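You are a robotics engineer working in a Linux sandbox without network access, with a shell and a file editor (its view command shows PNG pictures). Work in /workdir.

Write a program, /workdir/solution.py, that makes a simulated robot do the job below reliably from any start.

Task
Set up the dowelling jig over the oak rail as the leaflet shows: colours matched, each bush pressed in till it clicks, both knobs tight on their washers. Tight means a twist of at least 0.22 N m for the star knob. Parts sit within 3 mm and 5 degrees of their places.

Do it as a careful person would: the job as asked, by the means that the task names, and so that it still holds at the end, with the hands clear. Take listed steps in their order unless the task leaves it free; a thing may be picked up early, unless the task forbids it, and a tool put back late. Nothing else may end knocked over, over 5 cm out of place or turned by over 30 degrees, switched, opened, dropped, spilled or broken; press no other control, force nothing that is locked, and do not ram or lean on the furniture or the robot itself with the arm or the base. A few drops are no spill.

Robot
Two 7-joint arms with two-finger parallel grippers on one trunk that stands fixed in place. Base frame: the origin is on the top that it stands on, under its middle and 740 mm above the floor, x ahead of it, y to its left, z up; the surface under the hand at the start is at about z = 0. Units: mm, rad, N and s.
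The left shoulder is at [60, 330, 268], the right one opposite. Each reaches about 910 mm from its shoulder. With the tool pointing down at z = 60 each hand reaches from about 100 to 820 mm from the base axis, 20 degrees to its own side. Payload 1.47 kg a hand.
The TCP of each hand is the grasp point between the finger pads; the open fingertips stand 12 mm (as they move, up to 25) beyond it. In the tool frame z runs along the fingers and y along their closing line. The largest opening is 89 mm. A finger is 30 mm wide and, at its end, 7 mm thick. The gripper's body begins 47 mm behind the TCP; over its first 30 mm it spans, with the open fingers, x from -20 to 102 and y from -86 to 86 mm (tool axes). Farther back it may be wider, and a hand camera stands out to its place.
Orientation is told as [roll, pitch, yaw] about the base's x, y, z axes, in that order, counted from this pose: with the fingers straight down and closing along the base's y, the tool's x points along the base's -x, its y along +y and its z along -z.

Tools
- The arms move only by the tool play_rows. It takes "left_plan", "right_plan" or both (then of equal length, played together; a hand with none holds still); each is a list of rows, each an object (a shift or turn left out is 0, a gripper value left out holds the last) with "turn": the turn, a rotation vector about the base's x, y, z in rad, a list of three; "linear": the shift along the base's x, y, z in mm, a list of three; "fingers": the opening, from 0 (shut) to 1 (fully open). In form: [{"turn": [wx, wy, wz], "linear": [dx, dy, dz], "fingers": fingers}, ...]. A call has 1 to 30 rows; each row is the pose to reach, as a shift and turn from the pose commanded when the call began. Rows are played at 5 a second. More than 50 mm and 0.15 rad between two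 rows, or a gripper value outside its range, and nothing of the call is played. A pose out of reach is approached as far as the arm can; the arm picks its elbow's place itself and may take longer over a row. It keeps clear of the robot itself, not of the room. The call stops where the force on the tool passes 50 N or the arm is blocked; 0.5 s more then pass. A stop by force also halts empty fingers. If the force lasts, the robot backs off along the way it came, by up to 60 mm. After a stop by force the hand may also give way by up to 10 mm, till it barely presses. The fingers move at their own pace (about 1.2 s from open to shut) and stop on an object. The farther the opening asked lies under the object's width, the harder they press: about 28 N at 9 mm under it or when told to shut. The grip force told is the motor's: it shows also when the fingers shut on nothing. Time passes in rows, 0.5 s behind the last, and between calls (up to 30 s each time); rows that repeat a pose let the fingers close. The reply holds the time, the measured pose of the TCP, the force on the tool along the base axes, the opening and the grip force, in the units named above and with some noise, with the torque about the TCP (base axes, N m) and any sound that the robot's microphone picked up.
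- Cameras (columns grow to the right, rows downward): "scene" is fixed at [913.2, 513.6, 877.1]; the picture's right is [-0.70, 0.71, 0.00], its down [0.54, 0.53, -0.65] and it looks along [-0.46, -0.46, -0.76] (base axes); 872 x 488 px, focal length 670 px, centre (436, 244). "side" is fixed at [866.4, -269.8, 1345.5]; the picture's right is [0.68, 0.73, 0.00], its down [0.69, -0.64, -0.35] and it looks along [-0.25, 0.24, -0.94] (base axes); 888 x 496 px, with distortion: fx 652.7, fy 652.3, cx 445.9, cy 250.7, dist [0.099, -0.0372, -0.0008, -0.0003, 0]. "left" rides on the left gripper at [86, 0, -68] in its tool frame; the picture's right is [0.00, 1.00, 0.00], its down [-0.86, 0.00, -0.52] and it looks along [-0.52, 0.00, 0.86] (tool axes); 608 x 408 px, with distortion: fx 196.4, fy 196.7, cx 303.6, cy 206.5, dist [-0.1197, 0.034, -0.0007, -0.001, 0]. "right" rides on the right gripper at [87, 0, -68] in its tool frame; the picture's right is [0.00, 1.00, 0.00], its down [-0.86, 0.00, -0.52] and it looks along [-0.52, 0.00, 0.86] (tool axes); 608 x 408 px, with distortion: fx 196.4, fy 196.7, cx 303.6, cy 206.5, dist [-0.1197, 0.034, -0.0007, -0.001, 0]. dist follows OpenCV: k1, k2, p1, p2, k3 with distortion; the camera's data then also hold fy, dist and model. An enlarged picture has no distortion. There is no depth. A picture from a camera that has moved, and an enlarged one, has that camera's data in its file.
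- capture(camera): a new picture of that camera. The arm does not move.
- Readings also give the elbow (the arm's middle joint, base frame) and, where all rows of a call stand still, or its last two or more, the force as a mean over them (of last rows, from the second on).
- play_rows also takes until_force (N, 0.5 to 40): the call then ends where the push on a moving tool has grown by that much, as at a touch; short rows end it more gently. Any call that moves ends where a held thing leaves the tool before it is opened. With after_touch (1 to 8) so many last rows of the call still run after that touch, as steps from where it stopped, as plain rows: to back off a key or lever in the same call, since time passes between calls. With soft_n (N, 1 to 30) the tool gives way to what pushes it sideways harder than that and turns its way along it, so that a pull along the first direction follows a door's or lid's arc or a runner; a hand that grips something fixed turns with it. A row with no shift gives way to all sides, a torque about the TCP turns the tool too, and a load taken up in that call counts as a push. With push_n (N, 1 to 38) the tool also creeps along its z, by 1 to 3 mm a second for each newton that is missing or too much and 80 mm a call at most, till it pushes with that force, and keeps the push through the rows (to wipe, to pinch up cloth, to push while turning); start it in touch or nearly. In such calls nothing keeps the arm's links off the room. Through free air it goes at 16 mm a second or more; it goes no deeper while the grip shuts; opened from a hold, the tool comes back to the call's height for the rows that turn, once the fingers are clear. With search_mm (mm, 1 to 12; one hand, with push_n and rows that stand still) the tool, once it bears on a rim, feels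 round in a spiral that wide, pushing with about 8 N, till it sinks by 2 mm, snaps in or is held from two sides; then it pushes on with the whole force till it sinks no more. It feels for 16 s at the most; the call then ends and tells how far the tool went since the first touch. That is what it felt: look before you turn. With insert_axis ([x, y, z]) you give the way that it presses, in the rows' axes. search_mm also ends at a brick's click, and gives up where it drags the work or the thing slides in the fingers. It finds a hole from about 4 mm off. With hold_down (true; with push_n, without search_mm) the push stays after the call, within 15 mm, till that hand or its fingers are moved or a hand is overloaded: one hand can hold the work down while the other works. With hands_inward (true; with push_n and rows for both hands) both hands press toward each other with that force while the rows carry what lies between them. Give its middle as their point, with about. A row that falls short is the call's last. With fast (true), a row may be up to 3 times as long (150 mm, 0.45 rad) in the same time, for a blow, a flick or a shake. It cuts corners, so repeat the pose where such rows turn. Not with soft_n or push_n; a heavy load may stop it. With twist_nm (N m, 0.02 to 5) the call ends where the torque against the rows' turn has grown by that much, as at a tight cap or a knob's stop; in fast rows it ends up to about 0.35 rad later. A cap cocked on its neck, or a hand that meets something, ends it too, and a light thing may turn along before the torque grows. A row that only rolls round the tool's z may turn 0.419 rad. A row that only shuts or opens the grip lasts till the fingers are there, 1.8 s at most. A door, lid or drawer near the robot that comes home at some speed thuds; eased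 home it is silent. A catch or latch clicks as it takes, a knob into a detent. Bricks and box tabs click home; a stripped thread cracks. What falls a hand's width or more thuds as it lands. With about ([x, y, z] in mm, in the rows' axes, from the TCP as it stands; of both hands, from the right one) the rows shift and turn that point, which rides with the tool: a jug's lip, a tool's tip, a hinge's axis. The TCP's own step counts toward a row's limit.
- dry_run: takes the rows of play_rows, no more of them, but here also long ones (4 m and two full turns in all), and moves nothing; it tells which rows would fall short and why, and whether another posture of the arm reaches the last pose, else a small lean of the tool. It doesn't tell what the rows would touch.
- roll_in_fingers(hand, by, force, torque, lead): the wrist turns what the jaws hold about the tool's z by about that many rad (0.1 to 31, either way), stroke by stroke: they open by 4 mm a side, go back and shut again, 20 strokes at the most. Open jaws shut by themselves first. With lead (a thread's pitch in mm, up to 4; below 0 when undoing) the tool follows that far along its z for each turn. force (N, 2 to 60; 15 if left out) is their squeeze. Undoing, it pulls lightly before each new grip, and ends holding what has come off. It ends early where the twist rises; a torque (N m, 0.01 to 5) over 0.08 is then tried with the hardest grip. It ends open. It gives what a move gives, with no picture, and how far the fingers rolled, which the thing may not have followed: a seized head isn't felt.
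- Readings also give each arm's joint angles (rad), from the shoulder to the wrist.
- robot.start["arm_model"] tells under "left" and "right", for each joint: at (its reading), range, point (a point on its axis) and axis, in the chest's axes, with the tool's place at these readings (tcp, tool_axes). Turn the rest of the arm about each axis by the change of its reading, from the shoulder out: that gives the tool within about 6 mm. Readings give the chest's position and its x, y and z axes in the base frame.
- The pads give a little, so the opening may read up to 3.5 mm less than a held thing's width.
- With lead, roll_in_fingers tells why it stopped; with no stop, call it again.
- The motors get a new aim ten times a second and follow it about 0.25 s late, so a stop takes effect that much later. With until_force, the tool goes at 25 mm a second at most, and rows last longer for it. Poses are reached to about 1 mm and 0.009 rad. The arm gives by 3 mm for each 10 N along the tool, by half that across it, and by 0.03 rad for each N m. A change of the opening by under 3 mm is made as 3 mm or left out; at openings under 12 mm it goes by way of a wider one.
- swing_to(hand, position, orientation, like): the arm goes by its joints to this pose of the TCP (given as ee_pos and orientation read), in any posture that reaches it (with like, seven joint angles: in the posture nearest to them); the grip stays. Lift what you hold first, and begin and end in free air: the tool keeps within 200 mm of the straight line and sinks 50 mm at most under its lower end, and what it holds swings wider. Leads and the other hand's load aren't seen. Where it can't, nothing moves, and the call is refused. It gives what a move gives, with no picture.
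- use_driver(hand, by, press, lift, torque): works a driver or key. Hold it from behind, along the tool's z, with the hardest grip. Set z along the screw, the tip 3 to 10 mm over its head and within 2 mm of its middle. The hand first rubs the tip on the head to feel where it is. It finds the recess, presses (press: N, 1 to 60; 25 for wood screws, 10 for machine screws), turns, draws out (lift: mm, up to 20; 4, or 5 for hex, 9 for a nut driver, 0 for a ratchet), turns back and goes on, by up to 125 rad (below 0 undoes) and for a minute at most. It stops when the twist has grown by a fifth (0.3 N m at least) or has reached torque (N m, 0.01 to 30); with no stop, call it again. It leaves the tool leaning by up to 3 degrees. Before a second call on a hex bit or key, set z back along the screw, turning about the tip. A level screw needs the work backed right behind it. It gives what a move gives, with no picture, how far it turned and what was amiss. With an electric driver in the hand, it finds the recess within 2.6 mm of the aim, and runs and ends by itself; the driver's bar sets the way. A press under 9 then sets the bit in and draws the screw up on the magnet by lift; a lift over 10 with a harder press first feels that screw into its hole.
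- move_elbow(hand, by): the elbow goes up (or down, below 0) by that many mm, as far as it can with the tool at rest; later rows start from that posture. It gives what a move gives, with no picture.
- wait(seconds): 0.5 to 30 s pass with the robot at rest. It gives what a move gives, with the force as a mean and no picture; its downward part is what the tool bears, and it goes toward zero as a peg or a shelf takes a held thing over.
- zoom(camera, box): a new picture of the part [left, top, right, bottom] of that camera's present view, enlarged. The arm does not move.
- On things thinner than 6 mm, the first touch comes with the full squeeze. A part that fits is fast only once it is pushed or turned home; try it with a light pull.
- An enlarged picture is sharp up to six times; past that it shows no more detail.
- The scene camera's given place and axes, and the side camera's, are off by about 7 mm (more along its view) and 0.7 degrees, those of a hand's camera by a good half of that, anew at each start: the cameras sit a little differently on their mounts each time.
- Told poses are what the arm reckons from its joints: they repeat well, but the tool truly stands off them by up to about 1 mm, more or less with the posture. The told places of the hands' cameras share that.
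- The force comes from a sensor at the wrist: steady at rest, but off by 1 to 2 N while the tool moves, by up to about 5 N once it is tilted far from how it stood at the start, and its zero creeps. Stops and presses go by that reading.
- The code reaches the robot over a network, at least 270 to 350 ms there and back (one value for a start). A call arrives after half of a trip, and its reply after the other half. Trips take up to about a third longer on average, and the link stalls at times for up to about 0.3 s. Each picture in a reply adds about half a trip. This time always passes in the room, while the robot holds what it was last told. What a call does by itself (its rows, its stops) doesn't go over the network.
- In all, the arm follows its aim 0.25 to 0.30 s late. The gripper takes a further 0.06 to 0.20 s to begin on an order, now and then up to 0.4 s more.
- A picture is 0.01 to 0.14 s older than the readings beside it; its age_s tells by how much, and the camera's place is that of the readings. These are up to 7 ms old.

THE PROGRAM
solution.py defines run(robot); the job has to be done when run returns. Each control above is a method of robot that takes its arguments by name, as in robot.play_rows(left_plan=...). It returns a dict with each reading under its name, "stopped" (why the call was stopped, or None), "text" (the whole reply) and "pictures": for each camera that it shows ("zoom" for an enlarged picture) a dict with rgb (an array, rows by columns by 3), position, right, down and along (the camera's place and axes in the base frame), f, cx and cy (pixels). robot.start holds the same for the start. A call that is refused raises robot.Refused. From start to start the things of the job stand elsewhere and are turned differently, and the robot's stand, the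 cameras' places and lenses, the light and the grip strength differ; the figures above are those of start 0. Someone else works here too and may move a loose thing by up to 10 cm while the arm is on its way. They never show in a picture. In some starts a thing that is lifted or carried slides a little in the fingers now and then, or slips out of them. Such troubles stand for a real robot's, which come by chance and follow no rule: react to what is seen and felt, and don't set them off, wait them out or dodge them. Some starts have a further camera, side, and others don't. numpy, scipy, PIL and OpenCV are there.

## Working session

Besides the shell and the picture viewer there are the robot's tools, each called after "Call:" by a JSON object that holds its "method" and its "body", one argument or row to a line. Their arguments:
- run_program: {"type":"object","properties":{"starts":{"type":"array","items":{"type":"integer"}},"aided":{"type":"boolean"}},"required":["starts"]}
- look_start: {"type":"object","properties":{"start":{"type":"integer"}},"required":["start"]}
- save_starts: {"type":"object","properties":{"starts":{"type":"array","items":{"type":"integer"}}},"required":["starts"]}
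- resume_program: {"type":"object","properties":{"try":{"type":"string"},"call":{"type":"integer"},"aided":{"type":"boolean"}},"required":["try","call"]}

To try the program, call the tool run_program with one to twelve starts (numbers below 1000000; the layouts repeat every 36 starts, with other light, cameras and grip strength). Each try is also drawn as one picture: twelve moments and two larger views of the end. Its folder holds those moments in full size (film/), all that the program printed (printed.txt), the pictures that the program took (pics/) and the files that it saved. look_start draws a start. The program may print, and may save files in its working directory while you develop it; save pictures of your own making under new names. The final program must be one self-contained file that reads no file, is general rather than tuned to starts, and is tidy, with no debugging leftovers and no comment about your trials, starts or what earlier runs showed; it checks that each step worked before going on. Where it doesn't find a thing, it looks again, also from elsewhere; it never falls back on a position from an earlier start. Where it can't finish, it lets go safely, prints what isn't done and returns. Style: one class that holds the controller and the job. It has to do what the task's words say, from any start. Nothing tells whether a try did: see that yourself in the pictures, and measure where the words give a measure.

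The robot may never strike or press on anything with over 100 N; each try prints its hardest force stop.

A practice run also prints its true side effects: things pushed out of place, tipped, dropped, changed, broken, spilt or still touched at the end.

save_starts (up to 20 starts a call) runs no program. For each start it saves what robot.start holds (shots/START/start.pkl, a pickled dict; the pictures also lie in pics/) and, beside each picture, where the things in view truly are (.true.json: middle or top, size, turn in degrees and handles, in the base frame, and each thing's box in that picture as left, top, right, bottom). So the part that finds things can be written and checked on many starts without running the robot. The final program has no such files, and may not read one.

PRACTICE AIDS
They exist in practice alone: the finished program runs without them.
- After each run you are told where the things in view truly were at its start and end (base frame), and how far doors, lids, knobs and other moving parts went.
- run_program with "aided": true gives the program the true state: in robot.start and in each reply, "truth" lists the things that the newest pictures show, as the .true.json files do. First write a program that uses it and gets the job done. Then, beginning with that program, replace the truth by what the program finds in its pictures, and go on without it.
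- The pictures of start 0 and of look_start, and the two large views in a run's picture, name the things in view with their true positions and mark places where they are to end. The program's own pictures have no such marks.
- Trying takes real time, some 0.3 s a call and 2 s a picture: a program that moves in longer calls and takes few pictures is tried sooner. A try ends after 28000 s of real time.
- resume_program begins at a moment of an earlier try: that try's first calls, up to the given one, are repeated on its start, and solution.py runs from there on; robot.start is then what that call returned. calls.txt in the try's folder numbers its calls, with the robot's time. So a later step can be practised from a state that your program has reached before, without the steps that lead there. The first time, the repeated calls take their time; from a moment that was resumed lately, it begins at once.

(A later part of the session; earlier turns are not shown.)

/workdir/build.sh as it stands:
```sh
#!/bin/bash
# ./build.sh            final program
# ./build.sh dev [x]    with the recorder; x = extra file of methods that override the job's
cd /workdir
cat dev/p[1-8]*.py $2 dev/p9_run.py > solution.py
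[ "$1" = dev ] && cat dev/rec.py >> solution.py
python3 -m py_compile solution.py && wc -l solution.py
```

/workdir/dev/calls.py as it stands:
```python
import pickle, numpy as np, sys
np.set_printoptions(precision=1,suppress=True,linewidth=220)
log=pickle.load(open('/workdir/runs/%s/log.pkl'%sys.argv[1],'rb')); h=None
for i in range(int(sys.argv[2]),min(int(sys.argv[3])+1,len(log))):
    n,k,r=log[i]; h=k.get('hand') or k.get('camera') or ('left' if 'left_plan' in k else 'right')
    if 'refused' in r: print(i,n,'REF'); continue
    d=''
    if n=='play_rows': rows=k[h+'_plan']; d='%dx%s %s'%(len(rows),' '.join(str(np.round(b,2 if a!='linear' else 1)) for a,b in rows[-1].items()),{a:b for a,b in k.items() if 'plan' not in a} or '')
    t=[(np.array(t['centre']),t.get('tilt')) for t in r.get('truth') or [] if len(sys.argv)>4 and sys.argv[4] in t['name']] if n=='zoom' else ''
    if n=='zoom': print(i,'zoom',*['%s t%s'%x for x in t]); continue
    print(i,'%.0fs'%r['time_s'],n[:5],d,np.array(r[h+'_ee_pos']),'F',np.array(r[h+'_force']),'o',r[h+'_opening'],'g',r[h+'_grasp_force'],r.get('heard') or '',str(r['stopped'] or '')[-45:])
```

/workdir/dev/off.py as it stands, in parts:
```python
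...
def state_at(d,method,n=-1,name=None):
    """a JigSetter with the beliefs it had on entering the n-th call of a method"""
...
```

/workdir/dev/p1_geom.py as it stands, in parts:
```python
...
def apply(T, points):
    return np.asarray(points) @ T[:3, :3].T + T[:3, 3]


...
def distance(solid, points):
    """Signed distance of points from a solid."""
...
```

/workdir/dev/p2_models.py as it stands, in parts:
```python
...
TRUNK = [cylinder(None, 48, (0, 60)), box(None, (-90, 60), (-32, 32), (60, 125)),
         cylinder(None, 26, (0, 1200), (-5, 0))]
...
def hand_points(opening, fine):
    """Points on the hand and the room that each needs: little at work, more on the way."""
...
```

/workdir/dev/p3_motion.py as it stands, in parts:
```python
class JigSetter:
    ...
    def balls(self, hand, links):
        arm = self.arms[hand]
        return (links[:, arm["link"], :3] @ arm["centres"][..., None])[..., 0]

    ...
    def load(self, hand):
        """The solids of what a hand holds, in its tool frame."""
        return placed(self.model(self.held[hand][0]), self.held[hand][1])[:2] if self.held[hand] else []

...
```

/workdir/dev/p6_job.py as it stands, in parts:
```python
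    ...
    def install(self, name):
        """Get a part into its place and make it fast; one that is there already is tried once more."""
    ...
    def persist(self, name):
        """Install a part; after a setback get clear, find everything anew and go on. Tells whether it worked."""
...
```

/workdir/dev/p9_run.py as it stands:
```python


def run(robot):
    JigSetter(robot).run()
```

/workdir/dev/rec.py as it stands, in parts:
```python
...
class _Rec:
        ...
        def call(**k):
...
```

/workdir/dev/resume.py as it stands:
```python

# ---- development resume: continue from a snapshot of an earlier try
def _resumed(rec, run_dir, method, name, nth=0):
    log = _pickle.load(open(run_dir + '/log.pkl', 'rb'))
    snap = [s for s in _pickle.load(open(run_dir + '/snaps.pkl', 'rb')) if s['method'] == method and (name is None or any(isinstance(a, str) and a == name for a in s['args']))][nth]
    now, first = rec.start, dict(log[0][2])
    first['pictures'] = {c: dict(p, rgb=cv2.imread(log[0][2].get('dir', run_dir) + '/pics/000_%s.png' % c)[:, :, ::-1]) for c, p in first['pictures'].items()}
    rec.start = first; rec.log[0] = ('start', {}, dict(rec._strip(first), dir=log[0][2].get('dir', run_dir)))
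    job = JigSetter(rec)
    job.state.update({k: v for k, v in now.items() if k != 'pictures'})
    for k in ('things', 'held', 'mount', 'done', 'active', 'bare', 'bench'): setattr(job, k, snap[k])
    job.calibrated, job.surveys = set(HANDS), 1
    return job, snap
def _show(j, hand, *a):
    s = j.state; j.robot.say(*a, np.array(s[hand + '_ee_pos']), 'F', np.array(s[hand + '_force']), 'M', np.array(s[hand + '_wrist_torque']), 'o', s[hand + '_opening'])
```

Call:
{"method": "run_program", "body": {
  "starts": [26,27,28,29,30],
  "aided": false
}}

```text
start 26: the program ran to its end; ended at 1308 s after 597 calls; force stops 0; side effects: none; picture: runs/023_start26/film.png
truly, at the start (base frame, mm): grey jig bed middle [361.0, -176.0, 33.0], turned -103.0 degrees; oak rail middle [129.0, 50.0, 21.0], turned -36.0 degrees; guide bar middle [149.0, 129.0, 23.0], turned -36.0 degrees; thick washer middle [511.0, -303.0, 20.0], turned -45.0 degrees; thick washer middle [574.0, -366.0, 20.0], turned -45.0 degrees; red drill bush middle [515.0, -457.0, 12.0], turned 45.0 degrees; yellow drill bush middle [573.0, -460.0, 12.0], turned 46.0 degrees; blue drill bush middle [422.0, -361.0, 12.0], turned 91.0 degrees; star knob middle [575.0, -278.0, 24.0], turned -118.0 degrees; star knob middle [649.0, -348.0, 24.0], turned -40.0 degrees; dowelling jig leaflet middle [471.0, 93.0, 133.0], turned -46.0 degrees; bush board middle [544.0, -332.0, 11.0], turned -45.0 degrees; guide bar board middle [129.0, 100.0, 9.0], turned -36.0 degrees
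truly, at the end (base frame, mm): grey jig bed middle [361.0, -176.0, 33.0], turned -103.0 degrees; oak rail middle [360.0, -176.0, 24.0], turned -103.0 degrees; guide bar middle [360.0, -176.0, 42.0], turned -103.0 degrees; thick washer middle [333.0, -291.0, 51.0], turned -47.0 degrees; thick washer middle [388.0, -61.0, 51.0], turned -5.0 degrees; red drill bush middle [372.0, -128.0, 48.0], turned 91.0 degrees; yellow drill bush middle [360.0, -176.0, 48.0], turned 148.0 degrees; blue drill bush middle [348.0, -225.0, 49.0], turned 95.0 degrees; star knob middle [388.0, -61.0, 68.0], turned 125.0 degrees; star knob middle [333.0, -291.0, 68.0], turned -164.0 degrees
Setback: the right arm stopped short: stopped (right hand): the held thing left the tool; the commanded pose is now the measured one.
The jig is set up.

start 27: the program ran to its end; ended at 1402 s after 636 calls; force stops 0; side effects: none; picture: runs/023_start27/film.png
truly, at the start (base frame, mm): grey jig bed middle [355.0, -201.0, 33.0], turned 52.0 degrees; oak rail middle [201.0, -18.0, 21.0], turned -37.0 degrees; guide bar middle [222.0, 60.0, 23.0], turned -37.0 degrees; thick washer middle [546.0, -338.0, 20.0], turned -45.0 degrees; thick washer middle [610.0, -402.0, 20.0], turned -45.0 degrees; red drill bush middle [668.0, -426.0, 12.0], turned 125.0 degrees; yellow drill bush middle [608.0, -488.0, 12.0], turned -176.0 degrees; blue drill bush middle [443.0, -373.0, 12.0], turned 49.0 degrees; star knob middle [584.0, -260.0, 24.0], turned 89.0 degrees; star knob middle [683.0, -352.0, 24.0], turned -134.0 degrees; dowelling jig leaflet middle [513.0, 49.0, 133.0], turned -42.0 degrees; guide bar board middle [201.0, 32.0, 9.0], turned -37.0 degrees; bush board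 middle [580.0, -368.0, 11.0], turned -45.0 degrees
truly, at the end (base frame, mm): grey jig bed middle [353.0, -200.0, 33.0], turned 51.0 degrees; oak rail middle [353.0, -200.0, 24.0], turned 51.0 degrees; guide bar middle [353.0, -201.0, 42.0], turned 51.0 degrees; thick washer middle [278.0, -292.0, 51.0], turned -17.0 degrees; thick washer middle [428.0, -109.0, 51.0], turned 12.0 degrees; red drill bush middle [321.0, -240.0, 48.0], turned 161.0 degrees; yellow drill bush middle [353.0, -201.0, 48.0], turned 134.0 degrees; blue drill bush middle [384.0, -162.0, 49.0], turned 88.0 degrees; star knob middle [427.0, -109.0, 68.0], turned 111.0 degrees; star knob middle [278.0, -292.0, 68.0], turned 27.0 degrees
Setback: the bar has left the fingers.
Setback: the knob 2 doesn't sit right.
The jig is set up.

start 28: the program ran to its end; ended at 1398 s after 667 calls; force stops 0; side effects: none; picture: runs/023_start28/film.png
truly, at the start (base frame, mm): grey jig bed middle [412.0, -282.0, 33.0], turned -131.0 degrees; oak rail middle [297.0, -74.0, 21.0], turned -136.0 degrees; guide bar middle [202.0, 97.0, 18.0], turned 136.0 degrees; thick washer middle [581.0, -373.0, 20.0], turned -45.0 degrees; thick washer middle [645.0, -437.0, 20.0], turned -45.0 degrees; red drill bush middle [581.0, -515.0, 12.0], turned 18.0 degrees; yellow drill bush middle [685.0, -463.0, 21.0], turned 86.0 degrees; blue drill bush middle [523.0, -453.0, 12.0], turned 45.0 degrees; star knob middle [644.0, -350.0, 24.0], turned -32.0 degrees; star knob middle [607.0, -280.0, 24.0], turned 105.0 degrees; dowelling jig leaflet middle [568.0, -2.0, 133.0], turned -46.0 degrees; bush board middle [615.0, -403.0, 11.0], turned -45.0 degrees; guide bar board middle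 [198.0, 5.0, 9.0], turned -42.0 degrees
truly, at the end (base frame, mm): grey jig bed middle [411.0, -282.0, 33.0], turned -131.0 degrees; oak rail middle [411.0, -282.0, 24.0], turned -131.0 degrees; guide bar middle [411.0, -282.0, 42.0], turned -131.0 degrees; thick washer middle [334.0, -370.0, 51.0], turned -38.0 degrees; thick washer middle [488.0, -192.0, 51.0], turned -10.0 degrees; red drill bush middle [444.0, -244.0, 48.0], turned 42.0 degrees; yellow drill bush middle [411.0, -282.0, 48.0], turned 101.0 degrees; blue drill bush middle [378.0, -319.0, 49.0], turned 41.0 degrees; star knob middle [489.0, -193.0, 68.0], turned -159.0 degrees; star knob middle [334.0, -371.0, 68.0], turned 34.0 degrees
Setback: the bar doesn't go into its place.
Setback: the yellow isn't found.
The jig is set up.

start 29: the program ran to its end; ended at 1142 s after 496 calls; force stops 0; side effects: none; picture: runs/023_start29/film.png
truly, at the start (base frame, mm): grey jig bed middle [492.0, 63.0, 33.0], turned 105.0 degrees; oak rail middle [792.0, 57.0, 21.0], turned 172.0 degrees; guide bar middle [756.0, -63.0, 16.0], turned 6.0 degrees; thick washer middle [275.0, 3.0, 20.0], turned -180.0 degrees; thick washer middle [185.0, 3.0, 20.0], turned -180.0 degrees; red drill bush middle [230.0, 60.0, 23.0], turned -180.0 degrees; yellow drill bush middle [126.0, 87.0, 12.0], turned 55.0 degrees; blue drill bush middle [248.0, 105.0, 12.0], turned 140.0 degrees; star knob middle [149.0, -69.0, 24.0], turned 92.0 degrees; star knob middle [316.0, 110.0, 15.0], turned -155.0 degrees; dowelling jig leaflet middle [580.0, -276.0, 133.0], turned -179.0 degrees; bush board middle [230.0, 0.0, 11.0], turned -180.0 degrees
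truly, at the end (base frame, mm): grey jig bed middle [491.0, 63.0, 33.0], turned 104.0 degrees; oak rail middle [491.0, 63.0, 24.0], turned -76.0 degrees; guide bar middle [492.0, 63.0, 42.0], turned 104.0 degrees; thick washer middle [521.0, -51.0, 51.0], turned 152.0 degrees; thick washer middle [462.0, 177.0, 51.0], turned 165.0 degrees; red drill bush middle [504.0, 14.0, 48.0], turned 144.0 degrees; yellow drill bush middle [492.0, 63.0, 48.0], turned 23.0 degrees; blue drill bush middle [479.0, 111.0, 49.0], turned 112.0 degrees; star knob middle [462.0, 177.0, 68.0], turned -30.0 degrees; star knob middle [521.0, -52.0, 68.0], turned 18.0 degrees
The jig is set up.

start 30: the program ran to its end; ended at 774 s after 441 calls; force stops 0; side effects: none; picture: runs/023_start30/film.png
truly, at the start (base frame, mm): grey jig bed middle [194.0, 38.0, 33.0], turned -99.0 degrees; oak rail middle [213.0, 423.0, 21.0], turned 81.0 degrees; guide bar middle [290.0, 365.0, 23.0], turned -89.0 degrees; thick washer middle [247.0, -175.0, 20.0], turned -90.0 degrees; thick washer middle [247.0, -265.0, 20.0], turned -90.0 degrees; red drill bush middle [150.0, -268.0, 14.0], turned -74.0 degrees; yellow drill bush middle [247.0, -325.0, 12.0], turned 68.0 degrees; blue drill bush middle [172.0, -324.0, 12.0], turned -30.0 degrees; star knob middle [308.0, -175.0, 24.0], turned -90.0 degrees; star knob middle [312.0, -234.0, 24.0], turned 105.0 degrees; dowelling jig leaflet middle [497.0, 116.0, 133.0], turned -89.0 degrees; bush board middle [250.0, -220.0, 11.0], turned -90.0 degrees
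truly, at the end (base frame, mm): grey jig bed middle [194.0, 38.0, 33.0], turned -99.0 degrees; oak rail middle [194.0, 38.0, 24.0], turned -99.0 degrees; guide bar middle [194.0, 37.0, 42.0], turned -99.0 degrees; thick washer middle [247.0, -175.0, 20.0], turned -90.0 degrees; thick washer middle [247.0, -265.0, 20.0], turned -90.0 degrees; red drill bush middle [150.0, -268.0, 14.0], turned -74.0 degrees; yellow drill bush middle [247.0, -325.0, 12.0], turned 68.0 degrees; blue drill bush middle [172.0, -324.0, 12.0], turned -30.0 degrees; star knob middle [308.0, -175.0, 24.0], turned -90.0 degrees; star knob middle [312.0, -234.0, 24.0], turned 105.0 degrees; guide bar board middle [255.0, 365.0, 9.0], turned -89.0 degrees; orange work shirt middle [23.0, 730.0, 11.0], its own corners (two of the hem, then the upper outer ends) [[181.0, 775.0, 9.0], [181.0, 683.0, 10.0], [78.0, 630.0, 10.0], [78.0, 831.0, 10.0]], the middle of its top edge [206.0, 730.0, 2.0], 29% lying open
Setback: the fingers meet something over the red.
Setback: the fingers meet something over the red.
Setback: the fingers meet something over the red.
Setback: the fingers meet something over the red.
Setback: the fingers meet something over the red.
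Setback: the fingers meet something over the red.
Setback: the fingers meet something over the red.
Not done: the red isn't fixed in its place; the yellow isn't fixed in its place; the blue isn't fixed in its place; the washer 1 isn't fixed in its place; the washer 2 isn't fixed in its place; the knob 1 isn't fixed in its place; the knob 2 isn't fixed in its place.
```

View /workdir/runs/023_start30/film.png

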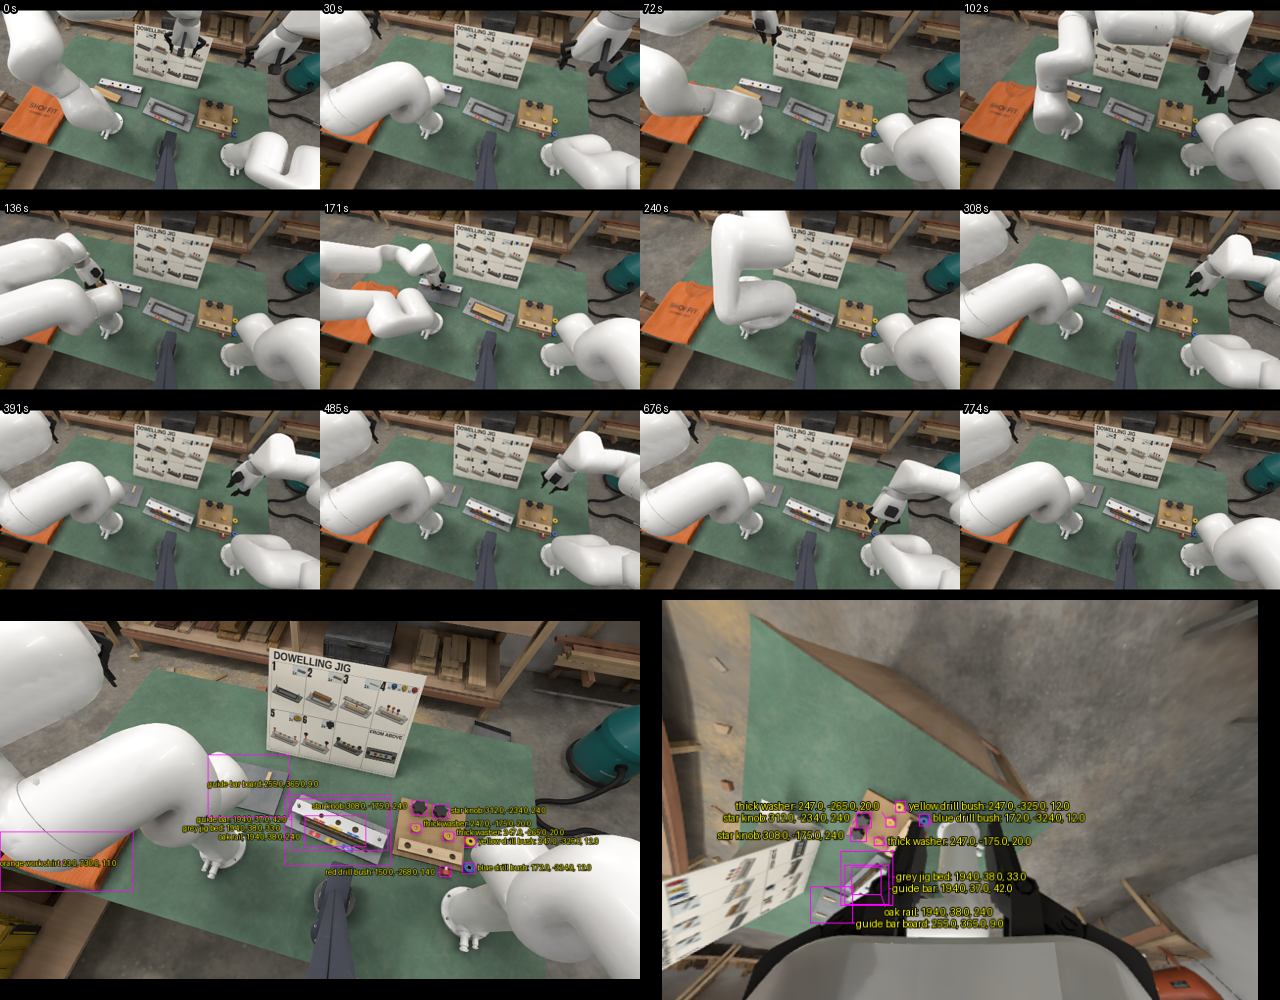

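```bash
cd /workdir; sed -n 140,215p runs/023_start30/calls.txt | cut -c1-200; ls runs/023_start30/pics | sed -n 1,400p | grep png | tr '\n' ' ' | cut -c1-1500
```

```text
140 257.6 s zoom
141 258.1 s zoom
142 258.7 s zoom
143 261.3 s swing_to
144 261.8 s zoom
145 262.3 s zoom
146 262.8 s zoom
147 263.4 s zoom
148 275.1 s swing_to
149 275.5 s zoom
150 276.1 s zoom
151 276.6 s zoom
152 277.2 s zoom
153 277.7 s zoom
154 282.1 s swing_to
155 282.5 s zoom
156 283.1 s zoom
157 283.8 s zoom
158 284.4 s zoom
159 284.9 s zoom
160 289.9 s swing_to
161 290.5 s zoom
162 291.0 s zoom
163 295.8 s swing_to
164 296.2 s zoom
165 296.7 s zoom
166 308.1 s play_rows
167 310.2 s swing_to
168 312.0 s swing_to
169 314.3 s play_rows
170 314.7 s zoom
171 316.0 s play_rows
172 317.1 s play_rows
173 319.9 s play_rows
174 322.2 s play_rows
175 324.8 s swing_to
176 328.7 s swing_to
177 329.0 s zoom
178 329.5 s zoom
179 330.0 s zoom
180 330.6 s zoom
181 333.4 s swing_to
182 333.8 s zoom
183 334.4 s zoom
184 334.9 s zoom
185 335.5 s zoom
186 339.9 s swing_to
187 343.9 s swing_to
188 344.3 s zoom
189 344.8 s zoom
190 345.3 s zoom
191 345.9 s zoom
192 348.7 s swing_to
193 349.0 s zoom
194 349.6 s zoom
195 350.1 s zoom
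196 350.7 s zoom
197 361.4 s swing_to
198 361.8 s zoom
199 362.3 s zoom
200 362.8 s zoom
201 363.4 s zoom
202 363.9 s zoom
203 367.9 s swing_to
204 368.3 s zoom
205 369.0 s zoom
206 369.5 s zoom
207 370.1 s zoom
208 370.6 s zoom
209 375.5 s swing_to
210 376.0 s zoom
211 376.6 s zoom
212 379.7 s swing_to
213 380.1 s zoom
214 380.7 s zoom
215 391.0 s play_rows
000_left.png 000_right.png 000_scene.png 000_side.png 006_zoom.png 007_zoom.png 008_zoom.png 009_zoom.png 012_zoom.png 013_zoom.png 014_zoom.png 015_zoom.png 019_zoom.png 020_zoom.png 021_zoom.png 023_zoom.png 026_zoom.png 027_zoom.png 028_zoom.png 029_zoom.png 035_zoom.png 036_zoom.png 038_zoom.png 039_zoom.png 042_zoom.png 043_zoom.png 051_zoom.png 052_zoom.png 055_zoom.png 056_zoom.png 059_zoom.png 060_zoom.png 063_zoom.png 064_zoom.png 065_zoom.png 066_zoom.png 067_zoom.png 071_zoom.png 072_zoom.png 073_zoom.png 074_zoom.png 075_zoom.png 078_zoom.png 079_zoom.png 081_zoom.png 082_zoom.png 087_zoom.png 094_zoom.png 097_zoom.png 100_zoom.png 102_zoom.png 109_zoom.png 112_zoom.png 115_zoom.png 121_zoom.png 125_zoom.png 127_zoom.png 129_zoom.png 136_zoom.png 139_zoom.png 150_zoom.png 159_zoom.png 160_zoom.png 161_zoom.png 162_zoom.png 164_zoom.png 165_zoom.png 166_zoom.png 167_zoom.png 171_zoom.png 172_zoom.png 173_zoom.png 174_zoom.png 176_zoom.png 177_zoom.png 178_zoom.png 179_zoom.png 182_zoom.png 183_zoom.png 184_zoom.png 185_zoom.png 186_zoom.png 188_zoom.png 189_zoom.png 190_zoom.png 191_zoom.png 192_zoom.png 195_zoom.png 196_zoom.png 198_zoom.png 199_zoom.png 208_zoom.png 216_zoom.png 217_zoom.png 218_zoom.png 219_zoom.png 221_zoom.png 222_zoom.png 223_zoom.png 224_zoom.png 228_zoom.png 229_zoom.png 230_zoom.png 231_zoom.png 233_zoom.png 234_zoom.png 235_zoom.png 236_zoom.png 238_zoom.png 239_zoom.png 241_zoom.png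 242_zoom.png 243_zoom.png 245_zoom.png 246_zoom.png 247
```

```bash
cd /workdir && cat exp.sh; ls dev; cat dev/x1.py | head -40; sed -n 108,136p runs/023_start30/calls.txt | tr '\n' ';'; cat dev/off.py
```

```text
#!/bin/bash
# exp.sh file : dev build whose job is experiment(rec) from the file
cd /workdir; ./build.sh dev >/dev/null; cat dev/resume.py $1 >> solution.py; echo '_inner_run = experiment' >> solution.py; python3 -m py_compile solution.py
cal005.pkl
calls.py
carve.py
exp1.py
fingerfit.py
mc.py
meas1.py
meas2.py
meas3.py
off.py
ov1.py
p1_geom.py
p2_models.py
p3_motion.py
p4_seeing.py
p5_planning.py
p6_job.py
p9_run.py
rec.py
resume.py
sub.py
t_kin.py
util.py
x1.py
x2.py
x3.py
x_survey.py
def experiment(rec):
    j, snap = _resumed(rec, '/workdir/runs/010_start15', 'lower', None, -1)
    hand, target, _ = snap['args']; seat = shifted(target, Z); B = j.things['bed'][:3, :3]
    def show(*a): rec.say(*a, (j.tool(hand)[:3, 3] - seat[:3, 3]) @ B, (turn_vector(j.tool(hand)[:3, :3] @ seat[:3, :3].T) @ B * 1e3).round(), j.force(hand) @ B, np.array(j.state[hand + '_wrist_torque']) @ B)
    for mode in ('soft', 'search'):
      for dx, dy, yaw in ((0, 0, 0), (1.3, 0, 0), (0, -1.4, 0), (2.5, 1, 0), (0, 0, 0.015)):
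        T = pose(seat[:3, 3] + B @ (dx, dy, 0), turn(yaw * Z) @ seat[:3, :3])
        j.slide(hand, shifted(T, 34 * Z)); show('AT', mode, dx, dy, yaw)
        if mode == 'soft': j.slide(hand, shifted(T, 16 * Z), 2, soft_n=1.5, until_force=12)
        else: j.call('play_rows', **{hand + '_plan': [{}] * 2}, push_n=8, search_mm=4, insert_axis=[0, 0, -1])
        show('  got')
        j.slide(hand, shifted(j.tool(hand), (40 - j.tool(hand)[2, 3] + seat[2, 3]) * Z), 6)
        j.measure_held(hand)
108 191.4 s play_rows;109 193.2 s play_rows;110 195.9 s play_rows;111 197.8 s swing_to;112 198.2 s zoom;113 201.7 s swing_to;114 202.1 s zoom;115 212.0 s play_rows;116 215.1 s swing_to;117 218.0 s swing_to;118 220.2 s swing_to;119 222.0 s swing_to;120 225.2 s play_rows;121 225.6 s zoom;122 226.9 s play_rows;123 228.2 s play_rows;124 230.9 s play_rows;125 233.4 s play_rows;126 235.7 s swing_to;127 239.8 s swing_to;128 240.3 s zoom;129 240.9 s zoom;130 241.4 s zoom;131 242.1 s zoom;132 245.5 s swing_to;133 245.8 s zoom;134 246.4 s zoom;135 246.9 s zoom;136 247.4 s zoom;"""offline helpers: load the program's code and a run's pictures"""
import pickle,time,types,sys,glob,json,os
os.chdir('/workdir')
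exec(compile(''.join(open(f).read() for f in sorted(glob.glob('dev/p[1-8]*.py'))),'all','exec'))
np.set_printoptions(precision=2,suppress=True,linewidth=170)
def loadrun(d):
    log=pickle.load(open(d+'/log.pkl','rb'))
    files=sorted((f for f in glob.glob(d+'/pics/*.png') if not os.path.basename(f).startswith('000')),key=lambda f:int(os.path.basename(f).split('_')[0]))
    it=iter(files)
    for c,p in log[0][2]['pictures'].items(): p['file']=f'{d}/pics/000_{c}.png'
    for n,k,r in log[1:]:
        for c,p in r.get('pictures',{}).items(): p['file']=next(it,None)
    return log
def withrgb(r):
    r=dict(r); r['pictures']={c:dict(p,rgb=cv2.imread(p['file'])[:,:,::-1].copy()) for c,p in r.get('pictures',{}).items()}
    return r
class Replay:
    class Refused(Exception): pass
    def __init__(s,d): s.log=loadrun(d); s.start=withrgb(s.log[0][2]); s.i=0
    def __getattr__(s,name):
        def call(**k):
            s.i+=1; n,kk,r=s.log[s.i]
            assert n==name,(s.i,n,name)
            if 'refused' in r: raise s.Refused(r['refused'])
            return withrgb(r)
        return call
def viewat(j,i):
    """the view of logged call i"""
    rb=j.robot
    for n,k,r in rb.log[:i]: j.state.update({a:b for a,b in r.items() if a!='pictures'})
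    rb.i=i-1; k=rb.log[i][1]; return j.look(k['camera'],np.array(k['box'][:2]),np.array(k['box'][2:]))
def zooms(j): return [i for i,(n,k,r) in enumerate(j.robot.log) if n=='zoom']
NAMES={'grey jig bed':'bed','oak rail':'rail','guide bar':'bar','thick washer':'washer','red drill bush':'red','yellow drill bush':'yellow','blue drill bush':'blue','star knob':'knob','dowelling jig leaflet':'leaflet','bush board':'board','guide bar board':'tray'}
def truths(log,upto=None):
    out=[]
    for n,k,r in log[:upto]:
        for t in r.get('truth') or []:
            if t['name'] in NAMES and not any(a==NAMES[t['name']] and np.linalg.norm(np.array(t['centre'])-b['centre'])<8 for a,b in out): out.append((NAMES[t['name']],t))
    return out
def overlay(view,solids,others=(),scale=1):
    im=np.clip(view['rgb'][:,:,::-1]*125,0,255).astype(np.uint8); im=cv2.resize(im,None,fx=scale,fy=scale)
    if solids:
        P,n,o=edges(view,solids,others)
        for u in project(view,P): cv2.circle(im,(int((u[0]+.5)*scale*16-8),int((u[1]+.5)*scale*16-8)),14,(255,0,255),-1,cv2.LINE_AA,4)
    return im
def tile(ims,cols,out='m.png',w=None):
    if w: ims=[cv2.resize(i,(w,int(i.shape[0]*w/i.shape[1])),interpolation=cv2.INTER_AREA) for i in ims]
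    ims=list(ims)+[np.zeros_like(ims[0])]*(-len(ims)%cols)
    cv2.imwrite(out,np.vstack([np.hstack(ims[i:i+cols]) for i in range(0,len(ims),cols)]))
CENTRE={'bed':33,'board':11,'tray':8.5,'leaflet':133,'knob':-8.1,'red':-5.5,'yellow':-5.5,'blue':-5.5}
def err(name,T,tr):
    c=apply(T,CENTRE.get(kind(name),0)*Z)
    t=min((t for n,t in tr if n==kind(name)),key=lambda t:np.linalg.norm(np.array(t['centre'])-c),default=None)
    if t is None: return name+' ?'
    e=c-t['centre']; s='%s %.1f,%.1f,%.1f'%(name,*e)
    if not MODELS[kind(name)][0]['round']: s+=' y%.1f'%wrapped(np.degrees(heading(T[:3,0]))-t['yaw'],180 if name in('rail',) else 360)
    dt=np.degrees(angle(T[:3,2],Z))-(t.get('tilt') or 0)
    if kind(name) in('washer','rail'): dt=wrapped(dt,180)
    return s+(' t%.0f'%dt if abs(dt)>2.5 else '')
def state_at(d,method,n=-1,name=None):
    """a JigSetter with the beliefs it had on entering the n-th call of a method"""
    j=JigSetter(Replay(d)); sn=pickle.load(open(d+'/snaps.pkl','rb'))
    s=[x for x in sn if x['method']==method and (name is None or any(isinstance(a,str) and a==name for a in x['args']))][n]
    for k in ('things','held','mount','done','active','bare','bench'): setattr(j,k,s[k])
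    j.calibrated=set(HANDS); j.snap=s
    for n_,k,r in j.robot.log[:s['i']]: j.state.update({a:b for a,b in r.items() if a!='pictures'})
    j.next_zooms=[i for i in zooms(j) if i>=s['i']]
    return j
def rect(view,T,xs,ys,z,scale):
    """the plane z of frame T as the view shows it"""
    u,v=np.meshgrid(np.arange(*xs,1/scale),np.arange(*ys,1/scale)[::-1])
    return np.clip(sample(view['rgb'],project(view,apply(T,np.dstack([u,v,u*0+z]))))[:,:,::-1]*115,0,255).astype(np.uint8)
def dimfit(make,x,items,rs=(1.5,1,.7,.5,.4,.3,.3),prior=1.0):
    """fit named dimensions; items = [(views, T, others, spread)], each with its own pose"""
    keys=list(x); x0=np.array([x[k] for k in keys],float); v=x0.copy(); Ts=[it[1] for it in items]
    for reach in rs:
        n=len(keys)+6*len(items); N=np.zeros((n,n)); b=np.zeros(n)
        N[:len(keys),:len(keys)]=np.eye(len(keys))/prior**2; b[:len(keys)]=-(v-x0)/prior**2
        m0=make(dict(zip(keys,v)))
        for q,(views,T0,others,spread) in enumerate(items):
            T=Ts[q]; sl=slice(len(keys)+6*q,len(keys)+6*q+6); P=np.diag(1/np.square(spread))
            N[sl,sl]+=P; b[sl]-=P@np.r_[T[:3,3]-T0[:3,3],turn_vector(T[:3,:3]@T0[:3,:3].T)]
            for view in views:
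                sol=placed(m0,T); hid=in_line(view,sol,others+view['own']+view['robot'])
                _,_,owner=edges(view,sol,hid); pts,across,shift,sup=match(view,sol,hid,reach)
                w=np.sqrt(sup/(1+(shift/reach)**2)/8)/max(.15,.4*reach)
                J=np.zeros((len(pts),n)); J[:,sl]=np.c_[across,np.cross(pts-T[:3,3],across)]
                for c in range(len(keys)):
                    m1=placed(make(dict(zip(keys,v+0.05*np.eye(len(keys))[c]))),T)
                    for i in np.unique(owner):
                        r=owner==i; a,b_=sol[i],m1[i]
                        loc=apply(inverse(a['T']),pts[r])/np.maximum(a['half'],1e-6)*b_['half']
                        J[r,c]=((apply(b_['T'],loc)-pts[r])*across[r]).sum(1)/0.05
                J*=w[:,None]; N+=J.T@J; b+=J.T@(shift*w)
        s=np.linalg.solve(N,b); v+=s[:len(keys)]
        for q in range(len(items)):
            d=s[len(keys)+6*q:][:6]; Ts[q]=pose(Ts[q][:3,3]+d[:3],turn(d[3:])@Ts[q][:3,:3])
    sd=np.sqrt(np.diag(np.linalg.inv(N)))
    print(' '.join('%s=%.2f(%.2f)'%(k,a,e) for k,a,e in zip(keys,v,sd)))
    return dict(zip(keys,v)),Ts
```

```bash
cd /workdir && cat > dev/x4.py <<'E'

    def run(self):
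        for name in ("rail", "bar"):
            self.persist(name)
        try:
            self.install("red")
        except RuntimeError as e:
            print(e)
            for cam in ("scene", "side", "right"):
                self.call("capture", camera=cam)
E
./build.sh dev dev/x4.py
```

```text
1926 solution.py
```

Call:
{"method": "run_program", "body": {
  "starts": [30],
  "aided": true
}}

```text
start 30: the program ran to its end; ended at 249 s after 130 calls; force stops 0; side effects: none; picture: runs/024_start30/film.png
truly, at the start (base frame, mm): grey jig bed middle [194.0, 38.0, 33.0], turned -99.0 degrees; oak rail middle [213.0, 423.0, 21.0], turned 81.0 degrees; guide bar middle [290.0, 365.0, 23.0], turned -89.0 degrees; thick washer middle [247.0, -175.0, 20.0], turned -90.0 degrees; thick washer middle [247.0, -265.0, 20.0], turned -90.0 degrees; red drill bush middle [150.0, -268.0, 14.0], turned -74.0 degrees; yellow drill bush middle [247.0, -325.0, 12.0], turned 68.0 degrees; blue drill bush middle [172.0, -324.0, 12.0], turned -30.0 degrees; star knob middle [308.0, -175.0, 24.0], turned -90.0 degrees; star knob middle [312.0, -234.0, 24.0], turned 105.0 degrees; dowelling jig leaflet middle [497.0, 116.0, 133.0], turned -89.0 degrees; bush board middle [250.0, -220.0, 11.0], turned -90.0 degrees
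truly, at the end (base frame, mm): grey jig bed middle [194.0, 38.0, 33.0], turned -99.0 degrees; oak rail middle [194.0, 38.0, 24.0], turned -99.0 degrees; guide bar middle [194.0, 38.0, 42.0], turned -99.0 degrees; thick washer middle [247.0, -175.0, 20.0], turned -90.0 degrees; thick washer middle [247.0, -265.0, 20.0], turned -90.0 degrees; red drill bush middle [150.0, -268.0, 14.0], turned -74.0 degrees; yellow drill bush middle [247.0, -325.0, 12.0], turned 68.0 degrees; blue drill bush middle [172.0, -324.0, 12.0], turned -30.0 degrees; star knob middle [308.0, -175.0, 24.0], turned -90.0 degrees; star knob middle [312.0, -234.0, 24.0], turned 105.0 degrees; bush board middle [250.0, -220.0, 11.0], turned -90.0 degrees; guide bar board middle [255.0, 365.0, 9.0], turned -89.0 degrees; orange work shirt middle [23.0, 730.0, 11.0], its own corners (two of the hem, then the upper outer ends) [[181.0, 775.0, 9.0], [181.0, 683.0, 10.0], [78.0, 630.0, 10.0], [78.0, 831.0, 10.0]], the middle of its top edge [206.0, 730.0, 2.0], 29% lying open
the fingers meet something over the red
```

```bash
cd /workdir && tail -12 runs/024_start30/out.txt | cut -c1-300; python3 dev/calls.py 024_start30 114 130 | cut -c1-240; python3 - <<'E'
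import pickle,numpy as np
L=pickle.load(open('/workdir/runs/024_start30/log.pkl','rb'))
for i in range(118,len(L)):
    n,k,r=L[i]
    if n=='play_rows' or n=='swing_to':
        print(i,n,r.get('right_joint angles'),r.get('right_orientation'),r.get('right_wrist_torque'),str(r.get('stopped'))[:200])
print([t for t in L[-1][2]['truth'] if 'red' in t['name']])
E
ls runs/024_start30/pics | tail -12
```

```text
111 216s insert left 
115 222s  examine bar s0.89 [195.   37.5  41.8] t0 err[ 1.  -0.5 -0.2] t0 rel [-0.2  0.3 -0.2]
115 222s install bar 
115 222s PLAN red right (array([ 444., -392.,   16.]), 97) c3.8 [ 3.  0. 19.] 13 tilts -38 -38 cpu 8.3
119 237s refused
121 239s refused
123 241s refused
125 244s  glance red s0.74 d [ 2.1  1.1 -1.2] [-0. -3. -4.] 
127 247s  lower 73.9 F [-0.1 -0.3 -0.5]
127 247s !! pick the fingers meet something over the red
127 247s PRINT the fingers meet something over the red
130 247s END cpu 30
114 222s swing  [232.4  12.6 215.8] F [-0.1  0.5 -0.1] o 48.3 g 0.0  
115 zoom
116 232s play_ 1x0.44  [ 228.6 -565.6  369.9] F [ 0.1  0.  -0.5] o 40.0 g 0.0  
117 235s swing  [394.8 308.6 296.4] F [0.2 0.5 0. ] o 48.3 g 0.0  
118 237s swing  [228.7 565.8 369.7] F [0.3 0.3 0.2] o 48.3 g 0.0  
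119 swing_to REF
120 239s swing  [ 280.7 -390.1  215. ] F [ 0.1 -0.1  0.1] o 40.0 g 0.2  
121 swing_to REF
122 241s swing  [ 233.7 -310.9  151. ] F [-0.5 -0.5  0. ] o 40.0 g 0.0  
123 swing_to REF
124 244s play_ 9x[-80.2  42.2 -50.7] [-0.   0.2  0.2]  [ 159.1 -272.3  102.9] F [-0.1 -0.2 -0.3] o 40.0 g 0.0  
125 zoom
126 246s play_ 4x[ -3.5   4.6 -38.7] [-0.  0.  0.] {'until_force': 10} [ 159.6 -272.4  103.1] F [-0.1 -0.2 -0.4] o 40.0 g 0.2  
127 247s play_ 19x[ -4.    4.7 -73.9] [-0.  0.  0.] {'until_force': 6} [ 159.6 -272.4  103.1] F [-0.1 -0.3 -0.5] o 40.0 g 0.0  
118 swing_to [-0.925, -0.625, -0.017, 2.187, -0.009, 1.578, 0.014] [-0.002, 0.002, 2.189] [0.01, 0.01, 0.01] None
119 swing_to None None None None
120 swing_to [-0.337, -0.557, -0.014, 2.559, 0.079, 1.461, 0.101] [-0.049, -0.328, 2.679] [0.01, 0.01, -0.02] None
121 swing_to None None None None
122 swing_to [-0.054, -0.522, -0.002, 2.742, 0.124, 1.408, 0.143] [-0.036, -0.497, 2.904] [0.05, -0.07, -0.1] None
123 swing_to None None None None
124 play_rows [0.096, -0.497, 0.113, 2.913, 0.206, 1.365, 0.131] [-0.005, -0.65, 3.081] [0.01, -0.01, -0.07] None
126 play_rows [0.094, -0.497, 0.113, 2.913, 0.206, 1.365, 0.131] [-0.005, -0.648, 3.081] [0.02, 0.0, -0.07] None
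127 play_rows [0.094, -0.497, 0.113, 2.913, 0.206, 1.365, 0.131] [-0.005, -0.648, 3.081] [0.03, 0.01, -0.07] None
[{'name': 'red drill bush', 'centre': [150.0, -268.0, 14.0], 'size': [26.0, 26.0, 23.0], 'yaw': -74.0, 'tilt': 98, 'foot_top_z': [-5.0, 32.0]}]
137_zoom.json
137_zoom.png
139_zoom.json
139_zoom.png
151_zoom.json
151_zoom.png
155_scene.json
155_scene.png
156_side.json
156_side.png
157_right.json
157_right.pngTraceback (most recent call last):
  File "/workdir/dev/calls.py", line 11, in <module>
    print(i,'%.0fs'%r['time_s'],n[:5],d,np.array(r[h+'_ee_pos']),'F',np.array(r[h+'_force']),'o',r[h+'_opening'],'g',r[h+'_grasp_force'],r.get('heard') or '',str(r['stopped'] or '')[-45:])
                    ~^^^^^^^^^^
KeyError: 'time_s'
```

```bash
cd /workdir && python3 - <<'E'
import pickle,numpy as np
L=pickle.load(open('/workdir/runs/024_start30/log.pkl','rb'))
for i in (119,121,123): print(i,L[i][1],L[i][2])
for i in (124,126,127):
    print(i,[l for l in L[i][2]['text'].splitlines() if not l.startswith(('left_','right_','chest','truth'))])
print(L[0][2]['arm_model']['right']['range'])
# all refusals and 'falls short' texts in earlier runs
import glob,collections,re
C=collections.Counter()
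for f in sorted(glob.glob('/workdir/runs/02[12]_*/log.pkl'))+sorted(glob.glob('/workdir/runs/01[5-9]_*/log.pkl')):
    try: L=pickle.load(open(f,'rb'))
    except Exception: continue
    for n,k,r in L:
        if 'refused' in r: C['REF '+re.sub(r'[-\d.]+','#',r['refused'])[:150]]+=1; print(f[14:26],np.round(k.get('like',0),2),np.round(k.get('position',0))) if C.total()<400 and 'like' in k else 0
        elif n!='start':
            for l in r['text'].splitlines():
                if not l.startswith(('left_','right_','chest','truth','time_s','heard')): C[re.sub(r'[-\d.]+','#',l)[:170]]+=1
for a,b in C.most_common(40): print(b,a)
E
```

```text
119 {'hand': 'right', 'position': [153.49313287812308, -268.7345673863787, 100.31591209992754], 'like': [0.23102675162664107, -0.48786529671986084, -0.0002789540873869065, 2.923530893483849, 0.1706744249789095, 1.3506509751148592, 0.18076145092591656], 'orientation': [0.0, -0.6600021332905205, 3.0981137093437523]} {'refused': 'it found no way there; nothing moved'}
121 {'hand': 'right', 'position': [153.49313287812308, -268.7345673863787, 100.31591209992754], 'like': [0.23102675162664107, -0.48786529671986084, -0.0002789540873869065, 2.923530893483849, 0.1706744249789095, 1.3506509751148592, 0.18076145092591656], 'orientation': [0.0, -0.6600021332905205, 3.0981137093437523]} {'refused': 'it found no way there; nothing moved'}
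123 {'hand': 'right', 'position': [153.49313287812308, -268.7345673863787, 100.31591209992754], 'like': [0.23102675162664107, -0.48786529671986084, -0.0002789540873869065, 2.923530893483849, 0.1706744249789095, 1.3506509751148592, 0.18076145092591656], 'orientation': [0.0, -0.6600021332905205, 3.0981137093437523]} {'refused': 'it found no way there; nothing moved'}
124 ['time_s: 244.3', "right hand out of reach, approached as far as the arm can: row 9 (row 9: the arm would meet the robot's body; short by 7.0 mm and 0.017 rad)", "right joints allow a turn about the tool's z of: [0.698, 0.0]", 'head pan, tilt: [0.248, 1.112]']
126 ['time_s: 246.0', "right hand out of reach, approached as far as the arm can: row 1 (row 1: the arm would meet the robot's body; short by 10.0 mm and 0.0 rad)", "right joints allow a turn about the tool's z of: [0.698, 0.0]", 'head pan, tilt: [0.248, 1.112]']
127 ['time_s: 247.0', "right hand out of reach, approached as far as the arm can: row 1 (row 1: the arm would meet the robot's body; short by 3.0 mm and 0.0 rad)", "right joints allow a turn about the tool's z of: [0.698, 0.0]", 'head pan, tilt: [0.248, 1.112]']
[[-3.05433, 3.05433], [-2.02458, 2.05949], [-3.05433, 3.05433], [-0.05236, 3.15905], [-3.05433, 3.05433], [-1.65806, 3.10669], [-3.05433, 3.05433]]
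021_start40/ [-0.17  0.22  0.24  2.28 -2.19 -0.88 -2.26] [ 378. -109.  164.]
4838 right joints allow a turn about the tool's z of: [#, #]
3706 # times; it has an f, cx and cy of its own
1297 left joints allow a turn about the tool's z of: [#, #]
203 stopped in row # (right hand): the force on the tool changed by as much as was asked; the commanded pose now lies on the row's line, as far along as the tool got
142 head pan, tilt: [#, #]
79 stopped in row # (right hand): the torque grew by the amount asked; the commanded pose is now the measured one
66 stopped in row # (left hand): the force on the tool changed by as much as was asked; the commanded pose now lies on the row's line, as far along as the tool got
62 the right tool went since the first touch: [#, #, #]
58 REF it found no way there; nothing moved
55 stopped in row # (right hand): it sank and bears again, or is held from two sides; the commanded pose is now the measured one
18 the left tool went since the first touch: [#, #, #]
15 stopped in row # (left hand): it sank and bears again, or is held from two sides; the commanded pose is now the measured one
9 stopped in row # (left hand): the torque grew by the amount asked; the commanded pose is now the measured one
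7 taken
5 stopped in row # (right hand): the held thing left the tool; the commanded pose is now the measured one
3 stopped (right hand): the held thing left the tool; the commanded pose is now the measured one
1 right hand out of reach, approached as far as the arm can: row # (row #: the arm would meet the other arm; short by # mm and # rad)
```

View /workdir/runs/024_start30/pics/155_scene.png

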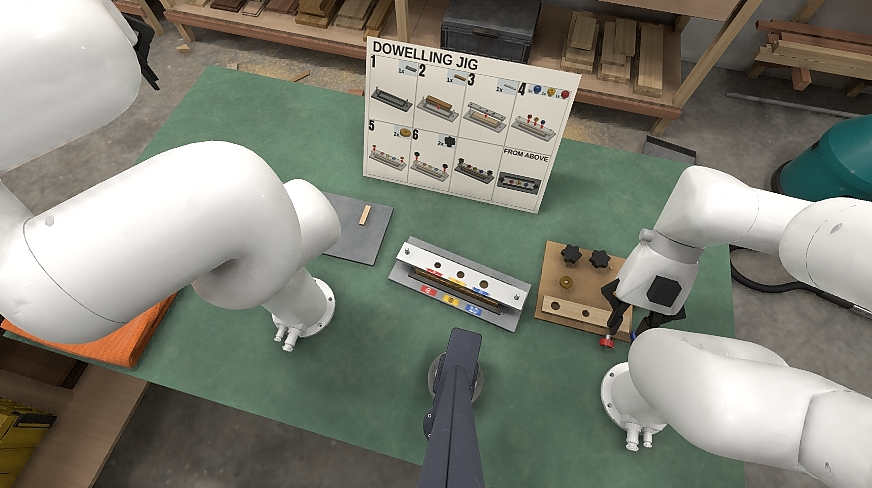

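```bash
cd /workdir && cat > /tmp/t30.py <<'E'
exec(open('/workdir/dev/off.py').read())
j=state_at('runs/024_start30','plan',-1)
arm=j.arms['right']
def gaps(q,hand='right',o=40):
    arm=j.arms[hand]
    links=j.links(hand,np.array([q])); tool=links[0,7]@arm['tool']; B=j.balls(hand,links)[0]
    pts,m=hand_points(o,False); at=apply(tool,pts)
    out=[]
    for k in np.flatnonzero(arm['link']<5):
        d=np.linalg.norm(at-B[k],axis=1)-arm['radii'][k]; out.append((round(d.min()),'hand',pts[d.argmin()].round(),int(arm['link'][k]),int(k)))
    for a in np.flatnonzero(arm['link']>3):
        for k in np.flatnonzero(arm['link']<3):
            out.append((round(np.linalg.norm(B[a]-B[k])-arm['radii'][a]-arm['radii'][k]),'ball',(int(arm['link'][a]),int(a)),int(arm['link'][k]),int(k)))
    d=[distance(s,at).min() for s in TRUNK]
    return sorted(out,key=lambda x:x[0])[:5],np.round(d)
for q in ([0.094,-0.497,0.113,2.913,0.206,1.365,0.131],[0.231,-0.488,0,2.9235,0.17,1.35,0.18]):
    print(q); [print('  ',g) for g in gaps(q)[0]]; print(gaps(q)[1])
print(arm['points'],arm['centres'][:,:3].round(),arm['radii'])
E
python3 /tmp/t30.py
```

```text
[0.094, -0.497, 0.113, 2.913, 0.206, 1.365, 0.131]
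   (25, 'hand', array([-15.,  28.,  24.]), 0, 4)
   (27, 'ball', (4, 14), 2, 10)
   (28, 'hand', array([-15.,  28.,  24.]), 0, 3)
   (40, 'ball', (4, 15), 2, 9)
   (40, 'ball', (4, 15), 2, 10)
[232. 208. 247.]
[0.231, -0.488, 0, 2.9235, 0.17, 1.35, 0.18]
   (22, 'hand', array([-15.,  28.,  24.]), 0, 4)
   (25, 'hand', array([-15.,  28.,  24.]), 0, 3)
   (26, 'ball', (4, 14), 2, 10)
   (39, 'ball', (4, 15), 2, 9)
   (39, 'ball', (4, 15), 2, 10)
[225. 201. 240.]
[[  59.87 -329.82  268.  ]
 [  59.87 -329.82  268.  ]
 [  -9.41 -533.3   467.2 ]
 [  31.69 -518.61  496.4 ]
 [ 315.07 -323.83  567.5 ]
 [ 315.07 -323.83  567.5 ]
 [ 372.89 -274.45  470.6 ]] [[  60. -330.  268.]
 [  60. -330.  218.]
 [  60. -330.  168.]
 [  60. -330.  123.]
 [  60. -330.   78.]
 [  60. -330.   33.]
 [   3. -310.  268.]
 [  -9. -361.  316.]
 [  15. -415.  356.]
 [  15. -462.  397.]
 [   1. -503.  438.]
 [  63. -555.  470.]
 [  32. -519.  496.]
 [   0. -482.  523.]
 [  72. -532.  565.]
 [ 126. -487.  565.]
 [ 192. -449.  566.]
 [ 257. -433.  567.]
 [ 311. -404.  567.]
 [ 353. -368.  568.]
 [ 315. -324.  568.]
 [ 344. -299.  559.]] [62.   59.92 57.83 55.96 54.08 52.21 57.   57.   57.   57.   57.   57.   57.   57.   55.   55.   47.   47.   47.   47.   47.   47.  ]
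```

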